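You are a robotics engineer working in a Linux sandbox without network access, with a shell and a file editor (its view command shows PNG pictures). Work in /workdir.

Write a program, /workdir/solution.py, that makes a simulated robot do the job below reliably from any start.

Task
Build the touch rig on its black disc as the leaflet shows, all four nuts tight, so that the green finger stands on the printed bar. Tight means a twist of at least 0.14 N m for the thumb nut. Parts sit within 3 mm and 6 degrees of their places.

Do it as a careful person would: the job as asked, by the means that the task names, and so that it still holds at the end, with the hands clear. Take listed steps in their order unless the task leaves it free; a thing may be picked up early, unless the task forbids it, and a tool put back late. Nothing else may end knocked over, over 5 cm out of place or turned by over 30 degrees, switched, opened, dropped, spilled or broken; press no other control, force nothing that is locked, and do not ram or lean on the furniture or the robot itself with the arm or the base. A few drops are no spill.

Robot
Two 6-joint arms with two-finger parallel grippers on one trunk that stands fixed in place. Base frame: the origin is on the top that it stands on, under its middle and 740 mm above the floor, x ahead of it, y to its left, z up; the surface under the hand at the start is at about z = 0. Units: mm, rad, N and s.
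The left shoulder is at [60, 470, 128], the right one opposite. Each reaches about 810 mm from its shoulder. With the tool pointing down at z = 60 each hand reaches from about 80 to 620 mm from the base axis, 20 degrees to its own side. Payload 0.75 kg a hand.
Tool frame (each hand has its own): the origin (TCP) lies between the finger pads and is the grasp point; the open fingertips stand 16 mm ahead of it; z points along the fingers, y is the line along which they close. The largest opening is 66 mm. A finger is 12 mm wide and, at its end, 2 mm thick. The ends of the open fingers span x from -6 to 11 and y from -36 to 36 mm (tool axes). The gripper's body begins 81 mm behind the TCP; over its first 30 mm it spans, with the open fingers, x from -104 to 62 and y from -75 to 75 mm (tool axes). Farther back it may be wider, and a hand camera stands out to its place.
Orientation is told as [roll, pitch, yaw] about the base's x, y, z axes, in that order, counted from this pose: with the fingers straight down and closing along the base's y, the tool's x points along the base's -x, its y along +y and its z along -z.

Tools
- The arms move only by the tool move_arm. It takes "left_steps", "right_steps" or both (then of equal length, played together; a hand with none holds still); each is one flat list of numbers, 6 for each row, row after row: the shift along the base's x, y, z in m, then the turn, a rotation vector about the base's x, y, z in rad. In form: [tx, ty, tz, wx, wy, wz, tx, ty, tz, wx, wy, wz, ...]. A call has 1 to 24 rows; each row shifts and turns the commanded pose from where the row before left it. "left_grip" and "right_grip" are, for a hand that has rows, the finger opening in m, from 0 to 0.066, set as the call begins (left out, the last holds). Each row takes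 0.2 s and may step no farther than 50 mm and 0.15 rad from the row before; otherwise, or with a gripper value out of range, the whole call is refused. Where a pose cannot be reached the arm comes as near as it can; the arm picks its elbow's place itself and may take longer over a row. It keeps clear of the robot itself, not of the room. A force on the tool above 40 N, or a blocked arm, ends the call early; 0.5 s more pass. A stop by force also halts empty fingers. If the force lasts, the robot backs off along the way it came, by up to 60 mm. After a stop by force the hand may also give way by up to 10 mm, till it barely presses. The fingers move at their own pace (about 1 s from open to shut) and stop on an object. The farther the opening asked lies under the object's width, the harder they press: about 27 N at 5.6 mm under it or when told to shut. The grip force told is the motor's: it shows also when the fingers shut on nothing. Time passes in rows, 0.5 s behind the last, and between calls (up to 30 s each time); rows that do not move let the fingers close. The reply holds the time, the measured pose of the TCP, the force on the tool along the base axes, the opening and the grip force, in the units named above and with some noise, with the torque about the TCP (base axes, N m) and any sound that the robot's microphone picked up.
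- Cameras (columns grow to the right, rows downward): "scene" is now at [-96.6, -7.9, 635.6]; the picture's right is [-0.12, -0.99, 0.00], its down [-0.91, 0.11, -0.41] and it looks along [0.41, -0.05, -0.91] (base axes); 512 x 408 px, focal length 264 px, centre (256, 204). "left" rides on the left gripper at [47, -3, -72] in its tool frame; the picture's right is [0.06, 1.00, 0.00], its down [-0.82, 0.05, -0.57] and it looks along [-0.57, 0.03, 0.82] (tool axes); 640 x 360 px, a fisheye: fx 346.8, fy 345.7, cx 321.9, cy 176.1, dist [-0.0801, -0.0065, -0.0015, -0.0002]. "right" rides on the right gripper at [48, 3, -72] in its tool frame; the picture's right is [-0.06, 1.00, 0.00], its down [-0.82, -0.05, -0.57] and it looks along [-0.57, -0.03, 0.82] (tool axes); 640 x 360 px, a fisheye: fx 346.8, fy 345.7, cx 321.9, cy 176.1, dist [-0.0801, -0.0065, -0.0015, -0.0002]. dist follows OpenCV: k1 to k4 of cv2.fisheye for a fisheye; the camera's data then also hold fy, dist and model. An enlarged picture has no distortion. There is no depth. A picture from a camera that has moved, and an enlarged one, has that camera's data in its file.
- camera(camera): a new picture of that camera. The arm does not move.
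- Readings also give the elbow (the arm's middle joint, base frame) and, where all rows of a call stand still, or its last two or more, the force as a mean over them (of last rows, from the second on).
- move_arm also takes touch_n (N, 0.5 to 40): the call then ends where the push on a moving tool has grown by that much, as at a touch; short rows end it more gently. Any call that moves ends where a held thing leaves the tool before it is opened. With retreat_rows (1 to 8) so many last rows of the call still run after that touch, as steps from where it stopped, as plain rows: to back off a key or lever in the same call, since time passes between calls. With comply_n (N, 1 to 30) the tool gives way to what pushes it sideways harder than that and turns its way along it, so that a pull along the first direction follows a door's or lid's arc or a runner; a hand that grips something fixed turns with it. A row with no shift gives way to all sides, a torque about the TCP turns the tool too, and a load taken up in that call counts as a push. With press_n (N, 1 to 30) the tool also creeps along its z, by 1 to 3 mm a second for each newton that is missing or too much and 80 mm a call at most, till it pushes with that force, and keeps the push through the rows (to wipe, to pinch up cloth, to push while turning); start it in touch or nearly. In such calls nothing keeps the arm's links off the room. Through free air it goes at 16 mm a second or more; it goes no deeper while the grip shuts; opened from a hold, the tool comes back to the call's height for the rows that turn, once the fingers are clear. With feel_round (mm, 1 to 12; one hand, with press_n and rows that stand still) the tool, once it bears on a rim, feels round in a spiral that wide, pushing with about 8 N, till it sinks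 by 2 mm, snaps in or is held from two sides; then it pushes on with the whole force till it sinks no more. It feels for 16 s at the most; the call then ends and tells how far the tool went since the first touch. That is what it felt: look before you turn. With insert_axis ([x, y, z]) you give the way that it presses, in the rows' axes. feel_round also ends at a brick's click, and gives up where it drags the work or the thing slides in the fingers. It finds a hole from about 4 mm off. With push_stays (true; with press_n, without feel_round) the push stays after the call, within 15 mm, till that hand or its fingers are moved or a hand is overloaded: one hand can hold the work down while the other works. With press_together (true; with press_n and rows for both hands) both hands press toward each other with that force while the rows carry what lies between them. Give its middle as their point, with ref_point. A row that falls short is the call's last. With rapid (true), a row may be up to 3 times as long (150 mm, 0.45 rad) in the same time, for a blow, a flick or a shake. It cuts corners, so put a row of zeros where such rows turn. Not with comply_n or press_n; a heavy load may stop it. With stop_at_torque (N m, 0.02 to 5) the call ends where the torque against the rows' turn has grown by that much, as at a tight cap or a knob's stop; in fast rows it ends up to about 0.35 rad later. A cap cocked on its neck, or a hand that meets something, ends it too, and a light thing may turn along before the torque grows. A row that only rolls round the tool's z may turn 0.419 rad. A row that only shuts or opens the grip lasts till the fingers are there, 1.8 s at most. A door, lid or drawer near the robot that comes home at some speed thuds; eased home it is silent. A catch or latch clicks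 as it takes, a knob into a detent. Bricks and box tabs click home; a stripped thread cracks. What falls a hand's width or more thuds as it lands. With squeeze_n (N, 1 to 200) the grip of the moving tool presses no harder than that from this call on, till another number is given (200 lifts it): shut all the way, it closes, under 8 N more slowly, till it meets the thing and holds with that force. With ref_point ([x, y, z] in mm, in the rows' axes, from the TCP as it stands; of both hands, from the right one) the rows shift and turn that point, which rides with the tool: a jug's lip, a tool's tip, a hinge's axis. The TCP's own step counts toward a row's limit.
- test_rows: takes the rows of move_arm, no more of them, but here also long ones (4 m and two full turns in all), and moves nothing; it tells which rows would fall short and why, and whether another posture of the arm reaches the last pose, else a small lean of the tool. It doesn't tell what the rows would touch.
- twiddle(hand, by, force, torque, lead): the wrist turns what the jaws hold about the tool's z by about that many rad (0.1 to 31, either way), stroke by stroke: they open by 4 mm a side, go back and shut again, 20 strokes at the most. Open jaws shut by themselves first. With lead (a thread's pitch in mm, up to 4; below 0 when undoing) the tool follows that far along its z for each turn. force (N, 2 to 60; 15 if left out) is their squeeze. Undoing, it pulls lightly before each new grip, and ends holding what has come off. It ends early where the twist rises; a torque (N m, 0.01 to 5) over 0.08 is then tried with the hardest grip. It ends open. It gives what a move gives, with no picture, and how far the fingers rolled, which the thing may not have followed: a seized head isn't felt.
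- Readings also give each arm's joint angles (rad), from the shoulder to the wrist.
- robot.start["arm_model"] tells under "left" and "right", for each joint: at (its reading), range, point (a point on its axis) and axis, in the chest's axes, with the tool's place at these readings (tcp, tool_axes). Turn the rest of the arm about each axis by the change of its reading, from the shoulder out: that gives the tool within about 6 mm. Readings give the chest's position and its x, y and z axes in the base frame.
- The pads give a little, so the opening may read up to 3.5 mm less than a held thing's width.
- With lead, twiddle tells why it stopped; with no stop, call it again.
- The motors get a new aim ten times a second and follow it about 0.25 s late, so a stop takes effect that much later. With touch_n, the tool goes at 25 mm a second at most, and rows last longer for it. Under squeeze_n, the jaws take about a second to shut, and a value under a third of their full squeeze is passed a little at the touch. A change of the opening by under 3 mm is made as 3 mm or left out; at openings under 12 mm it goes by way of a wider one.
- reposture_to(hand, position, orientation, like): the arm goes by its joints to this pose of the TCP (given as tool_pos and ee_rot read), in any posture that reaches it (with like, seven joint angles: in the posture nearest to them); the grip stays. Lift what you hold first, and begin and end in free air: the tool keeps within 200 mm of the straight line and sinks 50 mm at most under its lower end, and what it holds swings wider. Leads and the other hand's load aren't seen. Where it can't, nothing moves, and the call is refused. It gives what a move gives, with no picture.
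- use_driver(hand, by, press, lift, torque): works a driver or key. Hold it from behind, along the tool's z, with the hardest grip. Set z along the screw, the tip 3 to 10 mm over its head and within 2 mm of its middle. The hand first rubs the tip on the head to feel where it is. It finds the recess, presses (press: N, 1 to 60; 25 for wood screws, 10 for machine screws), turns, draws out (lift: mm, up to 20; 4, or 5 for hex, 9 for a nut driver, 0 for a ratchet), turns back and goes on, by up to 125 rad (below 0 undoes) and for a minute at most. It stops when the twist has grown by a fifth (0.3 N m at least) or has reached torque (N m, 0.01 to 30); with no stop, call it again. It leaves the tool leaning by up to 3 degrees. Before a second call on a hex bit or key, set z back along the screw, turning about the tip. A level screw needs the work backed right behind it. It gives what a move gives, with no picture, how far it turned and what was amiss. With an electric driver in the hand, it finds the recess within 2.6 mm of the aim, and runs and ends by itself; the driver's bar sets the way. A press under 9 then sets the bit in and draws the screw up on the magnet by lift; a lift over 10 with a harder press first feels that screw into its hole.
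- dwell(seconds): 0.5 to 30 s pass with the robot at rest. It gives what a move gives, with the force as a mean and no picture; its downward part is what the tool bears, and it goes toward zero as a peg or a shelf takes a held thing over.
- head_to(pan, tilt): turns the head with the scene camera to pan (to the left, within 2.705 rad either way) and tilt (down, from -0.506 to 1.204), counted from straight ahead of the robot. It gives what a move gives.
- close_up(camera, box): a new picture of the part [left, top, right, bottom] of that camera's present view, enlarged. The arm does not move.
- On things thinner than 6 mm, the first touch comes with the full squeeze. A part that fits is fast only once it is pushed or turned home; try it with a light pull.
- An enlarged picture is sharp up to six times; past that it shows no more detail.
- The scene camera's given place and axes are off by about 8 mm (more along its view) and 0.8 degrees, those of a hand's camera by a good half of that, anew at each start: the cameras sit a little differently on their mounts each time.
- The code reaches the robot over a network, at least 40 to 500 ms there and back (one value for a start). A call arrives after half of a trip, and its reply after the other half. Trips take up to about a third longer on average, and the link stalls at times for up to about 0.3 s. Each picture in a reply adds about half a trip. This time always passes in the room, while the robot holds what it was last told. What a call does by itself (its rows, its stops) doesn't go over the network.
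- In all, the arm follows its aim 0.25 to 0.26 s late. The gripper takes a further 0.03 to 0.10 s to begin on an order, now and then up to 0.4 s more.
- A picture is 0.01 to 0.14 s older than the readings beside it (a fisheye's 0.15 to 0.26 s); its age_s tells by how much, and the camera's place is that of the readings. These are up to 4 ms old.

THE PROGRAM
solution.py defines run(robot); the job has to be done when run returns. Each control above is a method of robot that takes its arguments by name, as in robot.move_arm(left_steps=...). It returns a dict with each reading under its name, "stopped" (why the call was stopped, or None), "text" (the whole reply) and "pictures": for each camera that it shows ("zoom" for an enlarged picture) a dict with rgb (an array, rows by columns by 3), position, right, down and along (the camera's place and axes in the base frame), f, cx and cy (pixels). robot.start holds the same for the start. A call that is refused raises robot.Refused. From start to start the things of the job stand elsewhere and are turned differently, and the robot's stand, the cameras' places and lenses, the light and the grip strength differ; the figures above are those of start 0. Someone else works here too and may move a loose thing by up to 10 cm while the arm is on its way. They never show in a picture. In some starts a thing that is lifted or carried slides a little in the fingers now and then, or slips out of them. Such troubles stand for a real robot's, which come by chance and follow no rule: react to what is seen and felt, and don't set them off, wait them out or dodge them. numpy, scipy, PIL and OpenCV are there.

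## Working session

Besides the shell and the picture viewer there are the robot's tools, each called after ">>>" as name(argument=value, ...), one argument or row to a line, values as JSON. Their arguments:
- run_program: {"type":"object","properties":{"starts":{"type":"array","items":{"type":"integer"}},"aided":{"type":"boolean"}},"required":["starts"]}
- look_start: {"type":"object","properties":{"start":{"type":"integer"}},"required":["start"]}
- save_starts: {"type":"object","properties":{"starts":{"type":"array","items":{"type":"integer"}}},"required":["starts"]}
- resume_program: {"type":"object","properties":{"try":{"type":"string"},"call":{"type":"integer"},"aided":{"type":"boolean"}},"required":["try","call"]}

Start 0 reads:
time_s: 0.0
left_tool_pos: [347.2, 68.0, 213.0]
left_ee_rot: [0.01, 0.007, 0.0]
left_force: [0.1, -0.9, -0.1]
left_ft_torque: [0.02, 0.05, -0.01]
left_gripper_width: 66.1
left_grip_force: 0.0
left_joint angles: [0.949, 0.525, 0.0, 0.862, 0.0, 1.768, 0.949]
left_elbow: [177.0, 306.0, 358.0]
right_tool_pos: [395.8, -470.8, 208.0]
right_ee_rot: [-0.002, 0.008, 0.002]
right_force: [-0.8, 0.9, -0.5]
right_ft_torque: [-0.03, -0.08, -0.01]
right_gripper_width: 66.1
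right_grip_force: 0.0
right_joint angles: [-0.002, -0.07, 0.0, 1.719, -0.002, 1.501, -0.005]
right_elbow: [99.2, -470.0, 430.8]
chest position: [0.2, -0.1, 127.9]
chest axes: [[1.0, 0.0, 0.0], [0.0, 1.0, 0.0], [0.0, 0.0, 1.0]]
head pan, tilt: [-0.124, 1.15]
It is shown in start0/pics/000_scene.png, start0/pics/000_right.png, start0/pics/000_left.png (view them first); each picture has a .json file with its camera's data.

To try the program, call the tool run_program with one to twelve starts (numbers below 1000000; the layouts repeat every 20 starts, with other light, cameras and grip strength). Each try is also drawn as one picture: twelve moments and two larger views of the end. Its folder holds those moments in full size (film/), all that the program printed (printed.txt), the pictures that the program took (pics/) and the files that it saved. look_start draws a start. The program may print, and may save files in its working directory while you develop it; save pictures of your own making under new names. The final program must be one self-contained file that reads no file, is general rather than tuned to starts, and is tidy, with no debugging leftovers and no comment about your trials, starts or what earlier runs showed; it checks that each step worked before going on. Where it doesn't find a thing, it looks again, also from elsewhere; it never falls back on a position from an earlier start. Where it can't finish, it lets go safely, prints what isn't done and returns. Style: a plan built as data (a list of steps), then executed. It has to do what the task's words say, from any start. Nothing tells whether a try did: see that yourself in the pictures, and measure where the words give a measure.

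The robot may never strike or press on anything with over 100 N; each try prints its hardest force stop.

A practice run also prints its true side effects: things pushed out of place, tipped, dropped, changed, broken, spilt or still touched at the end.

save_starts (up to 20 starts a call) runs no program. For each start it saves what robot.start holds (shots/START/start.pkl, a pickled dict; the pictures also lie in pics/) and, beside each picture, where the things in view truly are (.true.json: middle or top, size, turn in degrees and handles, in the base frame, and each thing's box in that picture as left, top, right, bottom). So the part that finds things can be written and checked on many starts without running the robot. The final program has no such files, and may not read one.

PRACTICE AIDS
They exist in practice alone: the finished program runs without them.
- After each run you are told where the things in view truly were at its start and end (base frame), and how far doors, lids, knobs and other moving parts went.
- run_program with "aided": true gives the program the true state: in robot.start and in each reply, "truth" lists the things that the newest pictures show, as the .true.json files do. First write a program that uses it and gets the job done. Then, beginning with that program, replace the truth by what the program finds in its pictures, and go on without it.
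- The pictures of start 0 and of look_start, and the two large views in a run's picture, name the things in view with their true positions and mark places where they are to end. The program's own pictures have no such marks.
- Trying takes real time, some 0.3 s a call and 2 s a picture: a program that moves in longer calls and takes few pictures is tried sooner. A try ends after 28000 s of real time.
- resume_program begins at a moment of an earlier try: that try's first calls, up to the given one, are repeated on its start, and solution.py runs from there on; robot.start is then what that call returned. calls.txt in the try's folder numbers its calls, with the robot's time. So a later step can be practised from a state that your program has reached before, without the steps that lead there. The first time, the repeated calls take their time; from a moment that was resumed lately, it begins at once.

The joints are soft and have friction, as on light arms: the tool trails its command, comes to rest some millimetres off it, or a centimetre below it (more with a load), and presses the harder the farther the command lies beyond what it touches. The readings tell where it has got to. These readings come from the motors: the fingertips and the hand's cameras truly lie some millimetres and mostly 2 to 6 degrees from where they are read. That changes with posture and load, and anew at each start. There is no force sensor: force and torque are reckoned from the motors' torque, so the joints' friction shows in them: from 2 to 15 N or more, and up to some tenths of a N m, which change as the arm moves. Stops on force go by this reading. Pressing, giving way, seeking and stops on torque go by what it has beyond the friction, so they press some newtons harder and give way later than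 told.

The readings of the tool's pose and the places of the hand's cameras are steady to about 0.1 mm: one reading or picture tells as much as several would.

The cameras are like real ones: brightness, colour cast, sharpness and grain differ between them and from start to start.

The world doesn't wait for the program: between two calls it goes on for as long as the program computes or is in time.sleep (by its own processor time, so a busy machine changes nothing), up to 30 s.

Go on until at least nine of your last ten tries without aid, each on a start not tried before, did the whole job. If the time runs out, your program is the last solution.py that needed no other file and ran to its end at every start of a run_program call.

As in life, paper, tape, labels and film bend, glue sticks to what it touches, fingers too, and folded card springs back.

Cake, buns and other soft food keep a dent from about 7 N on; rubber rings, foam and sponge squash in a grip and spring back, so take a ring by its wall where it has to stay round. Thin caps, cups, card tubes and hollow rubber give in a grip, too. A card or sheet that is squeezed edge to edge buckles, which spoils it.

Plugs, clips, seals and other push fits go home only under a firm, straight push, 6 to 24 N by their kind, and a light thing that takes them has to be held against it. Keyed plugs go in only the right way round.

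```bash
cd /workdir && ls -laR . | head -50 && for f in start0/pics/*.json; do echo $f; cat $f; echo; done; nproc; free -g; python3 -V
```

```text
.:
total 16
drwxr-xr-x  4 agent agent 4096 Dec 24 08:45 .
drwxr-xr-x 22 root  root  4096 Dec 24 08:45 ..
drwxr-xr-x  2 agent agent 4096 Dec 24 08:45 pics
drwxr-xr-x  3 agent agent 4096 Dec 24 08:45 start0

./pics:
total 8
drwxr-xr-x 2 agent agent 4096 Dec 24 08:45 .
drwxr-xr-x 4 agent agent 4096 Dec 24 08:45 ..

./start0:
total 12
drwxr-xr-x 3 agent agent 4096 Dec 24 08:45 .
drwxr-xr-x 4 agent agent 4096 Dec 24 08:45 ..
drwxr-xr-x 2 agent agent 4096 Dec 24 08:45 pics

./start0/pics:
total 816
drwxr-xr-x 2 agent agent   4096 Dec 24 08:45 .
drwxr-xr-x 3 agent agent   4096 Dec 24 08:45 ..
-rw-r--r-- 1 agent agent    273 Jan  1  1970 000_left.json
-rw-r--r-- 1 agent agent 260583 Jan  1  1970 000_left.png
-rw-r--r-- 1 agent agent    277 Jan  1  1970 000_right.json
-rw-r--r-- 1 agent agent 228947 Jan  1  1970 000_right.png
-rw-r--r-- 1 agent agent    195 Jan  1  1970 000_scene.json
-rw-r--r-- 1 agent agent 321249 Jan  1  1970 000_scene.png
start0/pics/000_left.json
{"position": [301.2, 64.3, 285.6], "right": [-0.0595, 0.9982, 0.0118], "down": [0.8214, 0.0422, 0.5687], "along": [0.5671, 0.0436, -0.8224], "f": 346.8, "cx": 321.9, "cy": 176.1, "fy": 345.7, "dist": [-0.0801, -0.0065, -0.0015, -0.0002], "model": "fisheye", "age_s": 0.224}
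start0/pics/000_right.json
{"position": [349.7, -468.0, 281.0], "right": [0.0569, 0.9984, -0.0019], "down": [0.8221, -0.0458, 0.5675], "along": [0.5666, -0.0338, -0.8234], "f": 346.8, "cx": 321.9, "cy": 176.1, "fy": 345.7, "dist": [-0.0801, -0.0065, -0.0015, -0.0002], "model": "fisheye", "age_s": 0.244}
start0/pics/000_scene.json
{"position": [-96.6, -7.9, 635.6], "right": [-0.1235, -0.9923, 0.0], "down": [-0.9056, 0.1127, -0.4088], "along": [0.4057, -0.0505, -0.9126], "f": 264.0, "cx": 256.0, "cy": 204.0, "age_s": 0.093}
2
               total        used        free      shared  buff/cache   available
Mem:               3           0           3           0           0           3
Swap:              0           0           0
Python 3.13.15
```

View /workdir/start0/pics/000_scene.png

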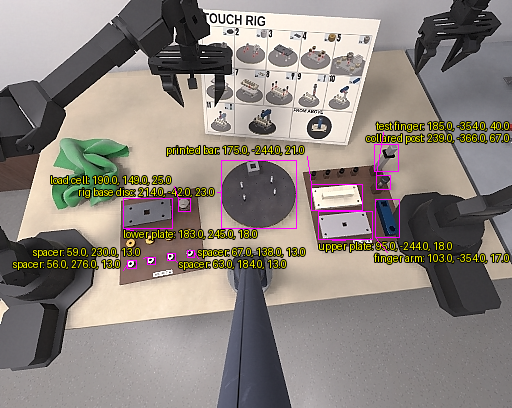

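View /workdir/start0/pics/000_right.png

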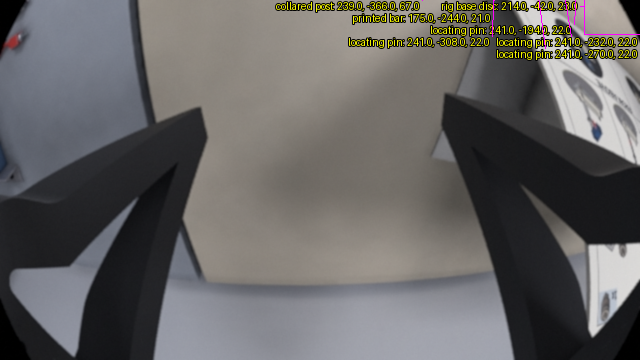

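View /workdir/start0/pics/000_left.png

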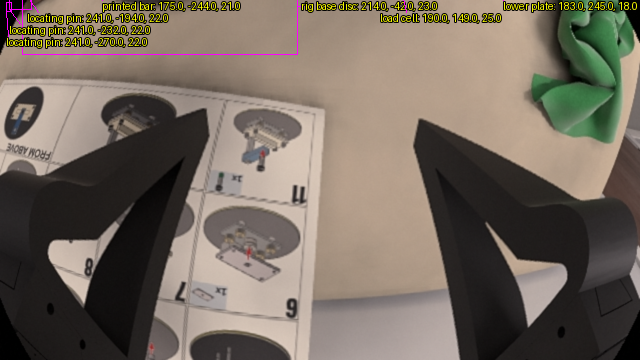

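>>> save_starts(
  starts=[0,1,2,3,4,5,6,7,8,9,10,11,12,13,14,15,16,17,18,19],
)

```text
shots/0: start.pkl, pics/000_scene.true.json, pics/000_right.true.json, pics/000_left.true.json
shots/1: start.pkl, pics/000_scene.true.json, pics/000_right.true.json, pics/000_left.true.json
shots/2: start.pkl, pics/000_scene.true.json, pics/000_right.true.json, pics/000_left.true.json
shots/3: start.pkl, pics/000_scene.true.json, pics/000_right.true.json, pics/000_left.true.json
shots/4: start.pkl, pics/000_scene.true.json, pics/000_right.true.json, pics/000_left.true.json
shots/5: start.pkl, pics/000_scene.true.json, pics/000_right.true.json, pics/000_left.true.json
shots/6: start.pkl, pics/000_scene.true.json, pics/000_right.true.json, pics/000_left.true.json
shots/7: start.pkl, pics/000_scene.true.json, pics/000_right.true.json, pics/000_left.true.json
shots/8: start.pkl, pics/000_scene.true.json, pics/000_right.true.json, pics/000_left.true.json
shots/9: start.pkl, pics/000_scene.true.json, pics/000_right.true.json, pics/000_left.true.json
shots/10: start.pkl, pics/000_scene.true.json, pics/000_right.true.json, pics/000_left.true.json
shots/11: start.pkl, pics/000_scene.true.json, pics/000_right.true.json, pics/000_left.true.json
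shots/12: start.pkl, pics/000_scene.true.json, pics/000_right.true.json, pics/000_left.true.json
shots/13: start.pkl, pics/000_scene.true.json, pics/000_right.true.json, pics/000_left.true.json
shots/14: start.pkl, pics/000_scene.true.json, pics/000_right.true.json, pics/000_left.true.json
shots/15: start.pkl, pics/000_scene.true.json, pics/000_right.true.json, pics/000_left.true.json
shots/16: start.pkl, pics/000_scene.true.json, pics/000_right.true.json, pics/000_left.true.json
shots/17: start.pkl, pics/000_scene.true.json, pics/000_right.true.json, pics/000_left.true.json
shots/18: start.pkl, pics/000_scene.true.json, pics/000_right.true.json, pics/000_left.true.json
shots/19: start.pkl, pics/000_scene.true.json, pics/000_right.true.json, pics/000_left.true.json
```

>>> look_start(
  start=1,
)

```text
time_s: 0.0
left_tool_pos: [342.2, 91.7, 213.7]
left_ee_rot: [0.01, 0.007, 0.0]
left_force: [-0.4, 0.6, -0.9]
left_ft_torque: [-0.03, 0.01, 0.0]
left_gripper_width: 66.0
left_grip_force: 0.0
left_joint angles: [0.93, 0.421, 0.0, 1.03, 0.0, 1.703, 0.929]
left_elbow: [165.8, 328.1, 377.9]
right_tool_pos: [395.6, -469.5, 209.0]
right_ee_rot: [-0.002, 0.01, 0.0]
right_force: [-0.3, -0.4, 0.5]
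right_ft_torque: [0.01, 0.01, 0.03]
right_gripper_width: 66.0
right_grip_force: 0.0
right_joint angles: [0.003, -0.068, 0.0, 1.716, -0.002, 1.506, 0.002]
right_elbow: [99.0, -470.1, 430.8]
chest position: [0.0, -0.0, 128.0]
chest axes: [[1.0, 0.0, 0.0], [0.0, 1.0, 0.0], [0.0, 0.0, 1.0]]
head pan, tilt: [-0.188, 1.063]
pictures: runs/002_start1/pics/000_scene.png, runs/002_start1/pics/000_right.png, runs/002_start1/pics/000_left.png
```

```bash
cd /workdir && python3 -c "
import json
d=json.load(open('shots/0/pics/000_scene.true.json'))
print(type(d))
for t in (d if isinstance(d,list) else d.items()): print(t)
import pickle
s=pickle.load(open('shots/0/start.pkl','rb'))
for k,v in s.items():
    if k!='pictures': print(k, v)
print({k:list(v.keys()) for k,v in s['pictures'].items()})
"
```

```text
<class 'dict'>
('time_s', 0.0)
('things', [{'name': 'rig base disc', 'centre': [214.0, -42.0, 23.0], 'size': [200.0, 200.0, 46.0], 'yaw': -84.0, 'tilt': 0, 'foot_top_z': [0.0, 46.0], 'box': [221, 160, 296, 228]}, {'name': 'spacer', 'centre': [56.0, 276.0, 13.0], 'size': [15.0, 15.0, 12.0], 'yaw': -85.0, 'tilt': 0, 'foot_top_z': [7.0, 19.0], 'box': [127, 260, 136, 268]}, {'name': 'spacer', 'centre': [59.0, 230.0, 13.0], 'size': [15.0, 15.0, 12.0], 'yaw': -85.0, 'tilt': 0, 'foot_top_z': [7.0, 19.0], 'box': [147, 257, 155, 264]}, {'name': 'spacer', 'centre': [63.0, 184.0, 13.0], 'size': [15.0, 15.0, 12.0], 'yaw': -85.0, 'tilt': 0, 'foot_top_z': [7.0, 19.0], 'box': [167, 253, 175, 260]}, {'name': 'spacer', 'centre': [67.0, 138.0, 13.0], 'size': [15.0, 15.0, 12.0], 'yaw': -85.0, 'tilt': 0, 'foot_top_z': [7.0, 19.0], 'box': [187, 250, 194, 257]}, {'name': 'lower plate', 'centre': [183.0, 245.0, 18.0], 'size': [120.0, 58.0, 6.0], 'yaw': -85.0, 'tilt': 0, 'foot_top_z': [15.0, 21.0], 'box':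 [123, 198, 172, 228]}, {'name': 'load cell', 'centre': [190.0, 149.0, 25.0], 'size': [26.0, 26.0, 34.0], 'yaw': -85.0, 'tilt': 0, 'foot_top_z': [8.0, 42.0], 'box': [178, 198, 190, 211]}, {'name': 'upper plate', 'centre': [95.0, -244.0, 18.0], 'size': [120.0, 58.0, 6.0], 'yaw': -90.0, 'tilt': 0, 'foot_top_z': [15.0, 21.0], 'box': [318, 211, 372, 239]}, {'name': 'printed bar', 'centre': [175.0, -244.0, 21.0], 'size': [120.0, 58.0, 29.0], 'yaw': -90.0, 'tilt': 0, 'foot_top_z': [7.0, 36.0], 'box': [311, 184, 362, 210]}, {'name': 'locating pin', 'centre': [241.0, -194.0, 22.0], 'size': [12.0, 12.0, 28.0], 'yaw': -90.0, 'tilt': 0, 'foot_top_z': [9.0, 36.0]}, {'name': 'locating pin', 'centre': [241.0, -232.0, 22.0], 'size': [12.0, 12.0, 28.0], 'yaw': -90.0, 'tilt': 0, 'foot_top_z': [9.0, 36.0]}, {'name': 'locating pin', 'centre': [241.0, -270.0, 22.0], 'size': [12.0, 12.0, 28.0], 'yaw': -90.0, 'tilt': 0, 'foot_top_z': [9.0, 36.0]}, {'name': 'locating pin', 'centre': [241.0, -308.0, 22.0], 'size': [12.0, 12.0, 28.0], 'yaw': -90.0, 'tilt': 0, 'foot_top_z': [9.0, 36.0]}, {'name': 'collared post', 'centre': [239.0, -366.0, 67.0], 'size': [24.0, 24.0, 119.0], 'yaw': -90.0, 'tilt': 0, 'foot_top_z': [7.0, 126.0], 'box': [374, 144, 398, 171]}, {'name': 'finger arm', 'centre': [103.0, -354.0, 17.0], 'size': [25.0, 92.0, 20.0], 'yaw': -90.0, 'tilt': 0, 'foot_top_z': [7.0, 27.0], 'box': [375, 199, 399, 237]}, {'name': 'test finger', 'centre': [185.0, -354.0, 40.0], 'size': [20.0, 20.0, 66.0], 'yaw': -90.0, 'tilt': 0, 'foot_top_z': [7.0, 73.0], 'box': [376, 175, 390, 189]}])
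stopped None
text time_s: 0.0
left_tool_pos: [347.2, 68.0, 213.0]
left_ee_rot: [0.01, 0.007, 0.0]
left_force: [0.1, -0.9, -0.1]
left_ft_torque: [0.02, 0.05, -0.01]
left_gripper_width: 66.1
left_grip_force: 0.0
left_joint angles: [0.949, 0.525, 0.0, 0.862, 0.0, 1.768, 0.949]
left_elbow: [177.0, 306.0, 358.0]
right_tool_pos: [395.8, -470.8, 208.0]
right_ee_rot: [-0.002, 0.008, 0.002]
right_force: [-0.8, 0.9, -0.5]
right_ft_torque: [-0.03, -0.08, -0.01]
right_gripper_width: 66.1
right_grip_force: 0.0
right_joint angles: [-0.002, -0.07, 0.0, 1.719, -0.002, 1.501, -0.005]
right_elbow: [99.2, -470.0, 430.8]
chest position: [0.2, -0.1, 127.9]
chest axes: [[1.0, 0.0, 0.0], [0.0, 1.0, 0.0], [0.0, 0.0, 1.0]]
head pan, tilt: [-0.124, 1.15]
time_s 0.0
left_tool_pos [347.2, 68.0, 213.0]
left_ee_rot [0.01, 0.007, 0.0]
left_force [0.1, -0.9, -0.1]
left_ft_torque [0.02, 0.05, -0.01]
left_gripper_width 66.1
left_grip_force 0.0
left_joint angles [0.949, 0.525, 0.0, 0.862, 0.0, 1.768, 0.949]
left_elbow [177.0, 306.0, 358.0]
right_tool_pos [395.8, -470.8, 208.0]
right_ee_rot [-0.002, 0.008, 0.002]
right_force [-0.8, 0.9, -0.5]
right_ft_torque [-0.03, -0.08, -0.01]
right_gripper_width 66.1
right_grip_force 0.0
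right_joint angles [-0.002, -0.07, 0.0, 1.719, -0.002, 1.501, -0.005]
right_elbow [99.2, -470.0, 430.8]
chest position [0.2, -0.1, 127.9]
chest axes [[1.0, 0.0, 0.0], [0.0, 1.0, 0.0], [0.0, 0.0, 1.0]]
head pan, tilt [-0.124, 1.15]
arm_model {'left': {'at': [0.95016, 0.52447, 0.0, 0.86202, 0.00052, 1.76889, 0.94911], 'range': [[-3.05433, 3.05433], [-1.81514, 1.22173], [0.0, 0.0], [0.03491, 3.10669], [-3.05433, 3.05433], [-1.8326, 2.19911], [-3.05433, 3.05433]], 'point': [[60.0, 470.0, -48.0], [60.0, 470.0, 0.0], [60.0, 470.0, 0.0], [177.3, 305.8, 229.9], [291.7, 145.9, 266.5], [348.9, 65.9, 284.8], [348.0, 67.1, 180.1]], 'axis': [[0.0, 0.0, -1.0], [0.8135, 0.5815, 0.0], [0.0, 0.0, 0.0], [0.8135, 0.5815, 0.0], [-0.5717, 0.7998, -0.1832], [0.8136, 0.5814, -0.0006], [0.0085, -0.0109, 0.9999]], 'slides': [False, False, False, False, False, False, False], 'tcp': [347.2, 68.1, 85.1], 'tool_axes': [[-1.0, 0.0003, 0.0077], [0.0004, 0.9999, 0.0109], [-0.0077, 0.0109, -0.9999]]}, 'right': {'at': [-0.00122, -0.06946, 0.0, 1.71897, -0.00192, 1.50151, -0.00436], 'range': [[-3.05433, 3.05433], [-1.81514, 1.22173], [0.0, 0.0], [0.03491, 3.10669], [-3.05433, 3.05433], [-1.8326, 2.19911], [-3.05433, 3.05433]], 'point': [[60.0, -470.0, -48.0], [60.0, -470.0, 0.0], [60.0, -470.0, 0.0], [98.6, -470.0, 303.4], [298.0, -470.3, 287.7], [397.6, -470.4, 279.8], [396.7, -470.6, 175.1]], 'axis': [[0.0, 0.0, 1.0], [0.0013, 1.0, 0.0], [0.0, 0.0, 0.0], [0.0013, 1.0, 0.0], [0.9969, -0.0013, -0.0787], [0.0011, 1.0, -0.002], [-0.0095, -0.002, -1.0]], 'slides': [False, False, False, False, False, False, False], 'tcp': [395.8, -470.8, 80.1], 'tool_axes': [[-1.0, -0.0025, 0.0087], [-0.0025, 1.0, -0.002], [-0.0087, -0.002, -1.0]]}}
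{'scene': ['position', 'right', 'down', 'along', 'f', 'cx', 'cy', 'age_s', 'rgb'], 'right': ['position', 'right', 'down', 'along', 'f', 'cx', 'cy', 'fy', 'dist', 'model', 'age_s', 'rgb'], 'left': ['position', 'right', 'down', 'along', 'f', 'cx', 'cy', 'fy', 'dist', 'model', 'age_s', 'rgb']}
```

View /workdir/runs/002_start1/pics/000_scene.png

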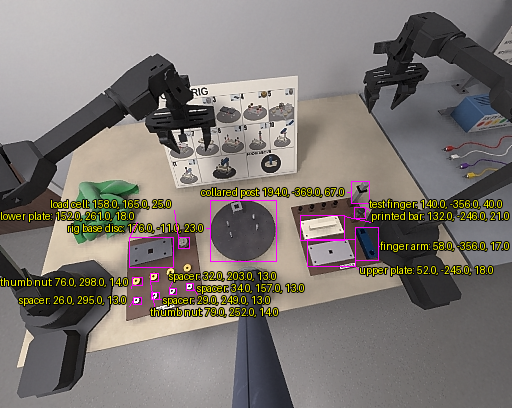

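```bash
cd /workdir && cat > solution.py <<'EOF'
import numpy as np
def run(robot):
    r = robot.move_arm(left_steps=[0,0.04,0.005,0,0,0]*9)
    print(r['text'])
    print(r.keys())
    print(r.get('truth'))
    r = robot.head_to(pan=-0.2, tilt=0.85)
    r = robot.camera(camera='scene')
    for box in ([176,120,336,290],[176,130,256,194],[230,130,310,194],[280,130,360,194],[176,170,256,234],[230,170,310,234],[280,170,360,234],[176,210,256,274],[230,210,310,274],[280,210,360,274]):
        r = robot.close_up(camera='scene', box=box)
    r = robot.head_to(pan=-0.124, tilt=1.15)
    for box in ([215,155,305,235],[115,190,205,260],[115,230,205,290],[300,140,400,210],[305,180,405,250]):
        r = robot.close_up(camera='scene', box=box)
        print(r['text'])
        print(r.get('truth'))
EOF
python3 - <<'EOF'
import json
for s in range(20):
    d=json.load(open(f'/workdir/shots/{s}/pics/000_scene.true.json'))
    print(s, [(t['name'],t['centre'],t['yaw']) for t in d['things'] if t['name'] in('rig base disc','lower plate','upper plate','collared post')], set(t['name'] for t in d['things'])-{'rig base disc','lower plate','upper plate','collared post','spacer','thumb nut','load cell','printed bar','locating pin','finger arm','test finger'})
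EOF
```

```text
0 [('rig base disc', [214.0, -42.0, 23.0], -84.0), ('lower plate', [183.0, 245.0, 18.0], -85.0), ('upper plate', [95.0, -244.0, 18.0], -90.0), ('collared post', [239.0, -366.0, 67.0], -90.0)] set()
1 [('rig base disc', [176.0, -11.0, 23.0], -83.0), ('lower plate', [152.0, 261.0, 18.0], -87.0), ('upper plate', [52.0, -245.0, 18.0], -91.0), ('collared post', [194.0, -369.0, 67.0], -91.0)] set()
2 [('rig base disc', [197.0, -33.0, 23.0], -84.0), ('lower plate', [215.0, 244.0, 18.0], -87.0), ('upper plate', [72.0, -242.0, 18.0], -90.0), ('collared post', [216.0, -364.0, 67.0], -90.0)] set()
3 [('rig base disc', [212.0, -18.0, 23.0], -76.0), ('lower plate', [177.0, 248.0, 18.0], -93.0), ('upper plate', [52.0, -244.0, 18.0], -91.0), ('collared post', [194.0, -368.0, 67.0], -91.0)] set()
4 [('rig base disc', [164.0, -24.0, 23.0], -90.0), ('lower plate', [172.0, 246.0, 18.0], -92.0), ('upper plate', [72.0, -242.0, 18.0], -90.0), ('collared post', [216.0, -364.0, 67.0], -90.0)] set()
5 [('rig base disc', [178.0, -8.0, 23.0], -89.0), ('lower plate', [154.0, 247.0, 18.0], -88.0), ('upper plate', [72.0, -242.0, 18.0], -90.0), ('collared post', [216.0, -364.0, 67.0], -90.0)] set()
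6 [('rig base disc', [204.0, -27.0, 23.0], -97.0), ('lower plate', [150.0, 237.0, 18.0], -90.0), ('upper plate', [73.0, -241.0, 18.0], -93.0), ('collared post', [211.0, -370.0, 67.0], -93.0)] set()
7 [('rig base disc', [214.0, -48.0, 23.0], -94.0), ('lower plate', [185.0, 235.0, 18.0], -95.0), ('upper plate', [72.0, -242.0, 18.0], -90.0), ('collared post', [216.0, -364.0, 67.0], -90.0)] set()
8 [('rig base disc', [216.0, -36.0, 23.0], -85.0), ('lower plate', [170.0, 232.0, 18.0], -98.0), ('upper plate', [79.0, -247.0, 18.0], -89.0), ('collared post', [226.0, -366.0, 67.0], -89.0)] set()
9 [('rig base disc', [208.0, -34.0, 23.0], -91.0), ('lower plate', [183.0, 234.0, 18.0], -97.0), ('upper plate', [72.0, -242.0, 18.0], -90.0), ('collared post', [216.0, -364.0, 67.0], -90.0)] {'touch rig leaflet'}
10 [('rig base disc', [200.0, -39.0, 23.0], -88.0), ('lower plate', [156.0, 265.0, 18.0], -82.0), ('upper plate', [72.0, -242.0, 18.0], -90.0), ('collared post', [216.0, -364.0, 67.0], -90.0)] set()
11 [('rig base disc', [167.0, -16.0, 23.0], -89.0), ('lower plate', [146.0, 246.0, 18.0], -86.0), ('upper plate', [72.0, -242.0, 18.0], -90.0), ('collared post', [216.0, -364.0, 67.0], -90.0)] set()
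12 [('rig base disc', [176.0, -21.0, 23.0], -85.0), ('lower plate', [183.0, 242.0, 18.0], -95.0), ('upper plate', [72.0, -242.0, 18.0], -90.0), ('collared post', [216.0, -364.0, 67.0], -90.0)] set()
13 [('rig base disc', [196.0, -21.0, 23.0], -89.0), ('lower plate', [173.0, 260.0, 18.0], -87.0), ('upper plate', [37.0, -236.0, 18.0], -95.0), ('collared post', [170.0, -369.0, 67.0], -95.0)] set()
14 [('rig base disc', [213.0, -11.0, 23.0], -88.0), ('lower plate', [163.0, 251.0, 18.0], -86.0), ('upper plate', [61.0, -245.0, 18.0], -91.0), ('collared post', [204.0, -368.0, 67.0], -91.0)] set()
15 [('rig base disc', [207.0, -28.0, 23.0], -98.0), ('lower plate', [181.0, 247.0, 18.0], -91.0), ('upper plate', [68.0, -244.0, 18.0], -90.0), ('collared post', [211.0, -367.0, 67.0], -90.0)] set()
16 [('rig base disc', [198.0, -29.0, 23.0], -103.0), ('lower plate', [149.0, 240.0, 18.0], -94.0), ('upper plate', [73.0, -246.0, 18.0], -90.0), ('collared post', [216.0, -368.0, 67.0], -90.0)] set()
17 [('rig base disc', [201.0, -14.0, 23.0], -91.0), ('lower plate', [195.0, 247.0, 18.0], -92.0), ('upper plate', [72.0, -242.0, 18.0], -90.0), ('collared post', [216.0, -364.0, 67.0], -90.0)] set()
18 [('rig base disc', [189.0, -30.0, 23.0], -99.0), ('lower plate', [176.0, 255.0, 18.0], -86.0), ('upper plate', [72.0, -242.0, 18.0], -90.0), ('collared post', [216.0, -364.0, 67.0], -90.0)] set()
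19 [('rig base disc', [191.0, -14.0, 23.0], -93.0), ('lower plate', [138.0, 254.0, 18.0], -88.0), ('upper plate', [72.0, -242.0, 18.0], -90.0), ('collared post', [216.0, -364.0, 67.0], -90.0)] set()
```

>>> run_program(
  starts=[0],
  aided=true,
)

```text
start 0: the program ran to its end; ended at 10 s after 19 calls; force stops 0; side effects: none; picture: runs/003_start0/film.png
truly, at the start (base frame, mm): rig base disc middle [214.0, -42.0, 23.0], turned -84.0 degrees; spacer middle [56.0, 276.0, 13.0], turned -85.0 degrees; spacer middle [59.0, 230.0, 13.0], turned -85.0 degrees; spacer middle [63.0, 184.0, 13.0], turned -85.0 degrees; spacer middle [67.0, 138.0, 13.0], turned -85.0 degrees; lower plate middle [183.0, 245.0, 18.0], turned -85.0 degrees; load cell middle [190.0, 149.0, 25.0], turned -85.0 degrees; upper plate middle [95.0, -244.0, 18.0], turned -90.0 degrees; printed bar middle [175.0, -244.0, 21.0], turned -90.0 degrees; locating pin middle [241.0, -194.0, 22.0], turned -90.0 degrees; locating pin middle [241.0, -232.0, 22.0], turned -90.0 degrees; locating pin middle [241.0, -270.0, 22.0], turned -90.0 degrees; locating pin middle [241.0, -308.0, 22.0], turned -90.0 degrees; collared post middle [239.0, -366.0, 67.0], turned -90.0 degrees; finger arm middle [103.0, -354.0, 17.0], turned -90.0 degrees; test finger middle [185.0, -354.0, 40.0], turned -90.0 degrees
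truly, at the end (base frame, mm): rig base disc middle [214.0, -42.0, 23.0], turned -84.0 degrees; spacer middle [56.0, 276.0, 13.0], turned -85.0 degrees; spacer middle [59.0, 230.0, 13.0], turned -85.0 degrees; spacer middle [63.0, 184.0, 13.0], turned -85.0 degrees; spacer middle [67.0, 138.0, 13.0], turned -85.0 degrees; lower plate middle [183.0, 245.0, 18.0], turned -85.0 degrees; load cell middle [190.0, 149.0, 25.0], turned -85.0 degrees; upper plate middle [95.0, -244.0, 18.0], turned -90.0 degrees; printed bar middle [175.0, -244.0, 21.0], turned -90.0 degrees; locating pin middle [241.0, -194.0, 22.0], turned -90.0 degrees; locating pin middle [241.0, -232.0, 22.0], turned -90.0 degrees; locating pin middle [241.0, -270.0, 22.0], turned -90.0 degrees; locating pin middle [241.0, -308.0, 22.0], turned -90.0 degrees; collared post middle [239.0, -366.0, 67.0], turned -90.0 degrees; finger arm middle [103.0, -354.0, 17.0], turned -90.0 degrees; test finger middle [185.0, -354.0, 40.0], turned -90.0 degrees
finger arm', 'centre': [103.0, -354.0, 17.0], 'size': [25.0, 92.0, 20.0], 'yaw': -90.0, 'tilt': 0, 'foot_top_z': [7.0, 27.0]}, {'name': 'test finger', 'centre': [185.0, -354.0, 40.0], 'size': [20.0, 20.0, 66.0], 'yaw': -90.0, 'tilt': 0, 'foot_top_z': [7.0, 73.0]}]
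5.12 times; it has an f, cx and cy of its own
[{'name': 'rig base disc', 'centre': [214.0, -42.0, 23.0], 'size': [200.0, 200.0, 46.0], 'yaw': -84.0, 'tilt': 0, 'foot_top_z': [0.0, 46.0]}, {'name': 'spacer', 'centre': [56.0, 276.0, 13.0], 'size': [15.0, 15.0, 12.0], 'yaw': -85.0, 'tilt': 0, 'foot_top_z': [7.0, 19.0]}, {'name': 'spacer', 'centre': [59.0, 230.0, 13.0], 'size': [15.0, 15.0, 12.0], 'yaw': -85.0, 'tilt': 0, 'foot_top_z': [7.0, 19.0]}, {'name': 'spacer', 'centre': [63.0, 184.0, 13.0], 'size': [15.0, 15.0, 12.0], 'yaw': -85.0, 'tilt': 0, 'foot_top_z': [7.0, 19.0]}, {'name': 'spacer', 'centre': [67.0, 138.0, 13.0], 'size': [15.0, 15.0, 12.0], 'yaw': -85.0, 'tilt': 0, 'foot_top_z': [7.0, 19.0]}, {'name': 'lower plate', 'centre': [183.0, 245.0, 18.0], 'size': [120.0, 58.0, 6.0], 'yaw': -85.0, 'tilt': 0, 'foot_top_z': [15.0, 21.0]}, {'name': 'load cell', 'centre': [190.0, 149.0, 25.0], 'size': [26.0, 26.0, 34.0], 'yaw': -85.0, 'tilt': 0, 'foot_top_z': [8.0, 42.0]}, {'name': 'upper plate', 'centre': [95.0, -244.0, 18.0], 'size': [120.0, 58.0, 6.0], 'yaw': -90.0, 'tilt': 0, 'foot_top_z': [15.0, 21.0]}, {'name': 'printed bar', 'centre': [175.0, -244.0, 21.0], 'size': [120.0, 58.0, 29.0], 'yaw': -90.0, 'tilt': 0, 'foot_top_z': [7.0, 36.0]}, {'name': 'locating pin', 'centre': [241.0, -194.0, 22.0], 'size': [12.0, 12.0, 28.0], 'yaw': -90.0, 'tilt': 0, 'foot_top_z': [9.0, 36.0]}, {'name': 'locating pin', 'centre': [241.0, -232.0, 22.0], 'size': [12.0, 12.0, 28.0], 'yaw': -90.0, 'tilt': 0, 'foot_top_z': [9.0, 36.0]}, {'name': 'locating pin', 'centre': [241.0, -270.0, 22.0], 'size': [12.0, 12.0, 28.0], 'yaw': -90.0, 'tilt': 0, 'foot_top_z': [9.0, 36.0]}, {'name': 'locating pin', 'centre': [241.0, -308.0, 22.0], 'size': [12.0, 12.0, 28.0], 'yaw': -90.0, 'tilt': 0, 'foot_top_z':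 [9.0, 36.0]}, {'name': 'collared post', 'centre': [239.0, -366.0, 67.0], 'size': [24.0, 24.0, 119.0], 'yaw': -90.0, 'tilt': 0, 'foot_top_z': [7.0, 126.0]}, {'name': 'finger arm', 'centre': [103.0, -354.0, 17.0], 'size': [25.0, 92.0, 20.0], 'yaw': -90.0, 'tilt': 0, 'foot_top_z': [7.0, 27.0]}, {'name': 'test finger', 'centre': [185.0, -354.0, 40.0], 'size': [20.0, 20.0, 66.0], 'yaw': -90.0, 'tilt': 0, 'foot_top_z': [7.0, 73.0]}]
```

```bash
cd /workdir && ls -R runs/003_start0 && head -c 2500 runs/003_start0/printed.txt; cat runs/003_start0/calls.txt
```

```text
runs/003_start0:
calls.txt
film
film.png
pics
printed.txt
solution.py

runs/003_start0/film:
00_0s.png
01_0s.png
02_4s.png
03_4s.png
04_4s.png
05_4s.png
06_9s.png
07_9s.png
08_9s.png
09_9s.png
10_10s.png
11_10s.png

runs/003_start0/pics:
000_left.json
000_left.png
000_right.json
000_right.png
000_scene.json
000_scene.png
003_scene.json
003_scene.png
004_zoom.json
004_zoom.png
005_zoom.json
005_zoom.png
006_zoom.json
006_zoom.png
007_zoom.json
007_zoom.png
008_zoom.json
008_zoom.png
009_zoom.json
009_zoom.png
010_zoom.json
010_zoom.png
011_zoom.json
011_zoom.png
012_zoom.json
012_zoom.png
013_zoom.json
013_zoom.png
015_zoom.json
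015_zoom.png
016_zoom.json
016_zoom.png
017_zoom.json
017_zoom.png
019_zoom.json
019_zoom.png
020_zoom.json
020_zoom.png
time_s: 2.4
left_tool_pos: [350.8, 427.1, 262.0]
left_ee_rot: [-0.003, 0.012, -0.002]
left_force: [12.4, -1.9, 5.4]
left_ft_torque: [-0.01, -0.37, 0.02]
left_gripper_width: 66.1
left_grip_force: 0.1
left_joint angles: [0.143, -0.204, 0.0, 1.682, 0.005, 1.676, 0.141]
left_elbow: [58.1, 470.1, 433.9]
right_tool_pos: [395.9, -471.0, 208.0]
right_ee_rot: [-0.004, 0.008, 0.004]
right_force: [-0.1, -1.3, -0.2]
right_ft_torque: [0.07, 0.08, -0.03]
right_gripper_width: 66.1
right_grip_force: 0.2
right_joint angles: [-0.002, -0.07, 0.0, 1.719, -0.003, 1.501, -0.005]
right_elbow: [99.2, -470.0, 430.8]
left joints allow a turn about the tool's z of: [3.142, -2.793]
chest position: [0.2, -0.1, 127.9]
chest axes: [[1.0, 0.0, 0.0], [0.0, 1.0, 0.0], [0.0, 0.0, 1.0]]
head pan, tilt: [-0.124, 1.15]
dict_keys(['stopped', 'text', 'time_s', 'left_tool_pos', 'left_ee_rot', 'left_force', 'left_ft_torque', 'left_gripper_width', 'left_grip_force', 'left_joint angles', 'left_elbow', 'right_tool_pos', 'right_ee_rot', 'right_force', 'right_ft_torque', 'right_gripper_width', 'right_grip_force', 'right_joint angles', 'right_elbow', "left joints allow a turn about the tool's z of", 'chest position', 'chest axes', 'head pan, tilt', 'truth', 'pictures'])
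[{'name': 'rig base disc', 'centre': [214.0, -42.0, 23.0], 'size': [200.0, 200.0, 46.0], 'yaw': -84.0, 'tilt': 0, 'foot_top_z': [0.0, 46.0]}, {'name': 'spacer', 'centre': [56.0, 276.0, 13.0], 'size': [15.0, 15.0, 12.0], 'yaw': -85.0, 'tilt': 0, 'foot_top_z': [7.0, 19.0]}, {'name': 'spacer', 'centre': [59.0, 230.0, 13.0], 'size': [15.0, 15.0, 12.0], 'yaw': -85.0, 'tilt': 0, 'foot_top_z': [7.0, 19.0]}, {'name': 'spacer', 'centre': [63.0, 184.0, 13.0], 'size': [15.0, 15.0, 12.0], 'yaw': -85.0, 'tilt': 0, 'foot_top_z': [7.0, 19.0]}, {'name': 'spacer', 'centre': [67.0, 138.0, 13.0], 'size': [15.0, 15.0, 12.0], 'yaw': -85.0, 'tilt': 0, 'foot_top_z': [7.0, 19.0]}, {'name': 'lower plate', 'centre': [183.0, 245.0, 18.0], 'size': [120.0, 58.0, 6.0], 'yaw': -85.0, 'tilt': 0, 'foot_top_z': [15.0, 21.0]}, {'name': 'load cell', 'centre': [190.0, 149.0, 25.0], 'size': [26.0, 26.0, 34.0], 'yaw': -85.0, 'tilt': 0, 'foot_top_z': [8.0, 42.0]}, {'name': 'upper plate', 'centre': [95.0, -244.0, 18.0], 'size': [120.0, 58.0, 6.0], 'yaw': -90.0, 'tilt': 0, 'foot_top_z': [15.0, 21.0]}, {'name': 'printed bar', 'centre': [175.0, -244.0, 21.0], 'size': [120.0, 58.0, 29.0], 'yaw': -90.0, 'tilt': 0, 'foot_top_z': [7.0, 36.0]}, {'name': 'locating pin', 'centre': [241.01 2.4 s move_arm
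2 3.8 s head_to
3 4.0 s camera
4 4.3 s close_up
5 4.6 s close_up
6 4.9 s close_up
7 5.2 s close_up
8 5.5 s close_up
9 5.7 s close_up
10 6.0 s close_up
11 6.3 s close_up
12 6.6 s close_up
13 6.9 s close_up
14 8.4 s head_to
15 8.6 s close_up
16 8.9 s close_up
17 9.3 s close_up
18 9.6 s close_up
19 9.9 s close_up
```

```bash
cd /workdir && mkdir -p tools && cat > tools/mont.py <<'EOF'
import sys
from PIL import Image, ImageDraw
def mont(files, out, cols=3, scale=1.0):
    ims=[Image.open(f).convert('RGB') for f in files]
    ims=[i.resize((int(i.width*scale),int(i.height*scale)),Image.LANCZOS) for i in ims]
    w=max(i.width for i in ims); h=max(i.height for i in ims)
    rows=(len(ims)+cols-1)//cols
    M=Image.new('RGB',(w*cols,h*rows))
    d=ImageDraw.Draw(M)
    for k,i in enumerate(ims):
        M.paste(i,((k%cols)*w,(k//cols)*h))
        d.text(((k%cols)*w+3,(k//cols)*h+3),files[k].split('/')[-1],fill=(255,0,0))
    M.save(out)
if __name__=='__main__':
    mont(sys.argv[4:], sys.argv[1], int(sys.argv[2]), float(sys.argv[3]))
EOF
P=runs/003_start0/pics; python3 tools/mont.py /tmp/m.png 3 1 $P/00[5-9]_zoom.png $P/01[0-3]_zoom.png;  python3 tools/mont.py /tmp/m2.png 3 1 $P/004_zoom.png $P/01[5-9]_zoom.png $P/020_zoom.png
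```

```text
(no output)
```

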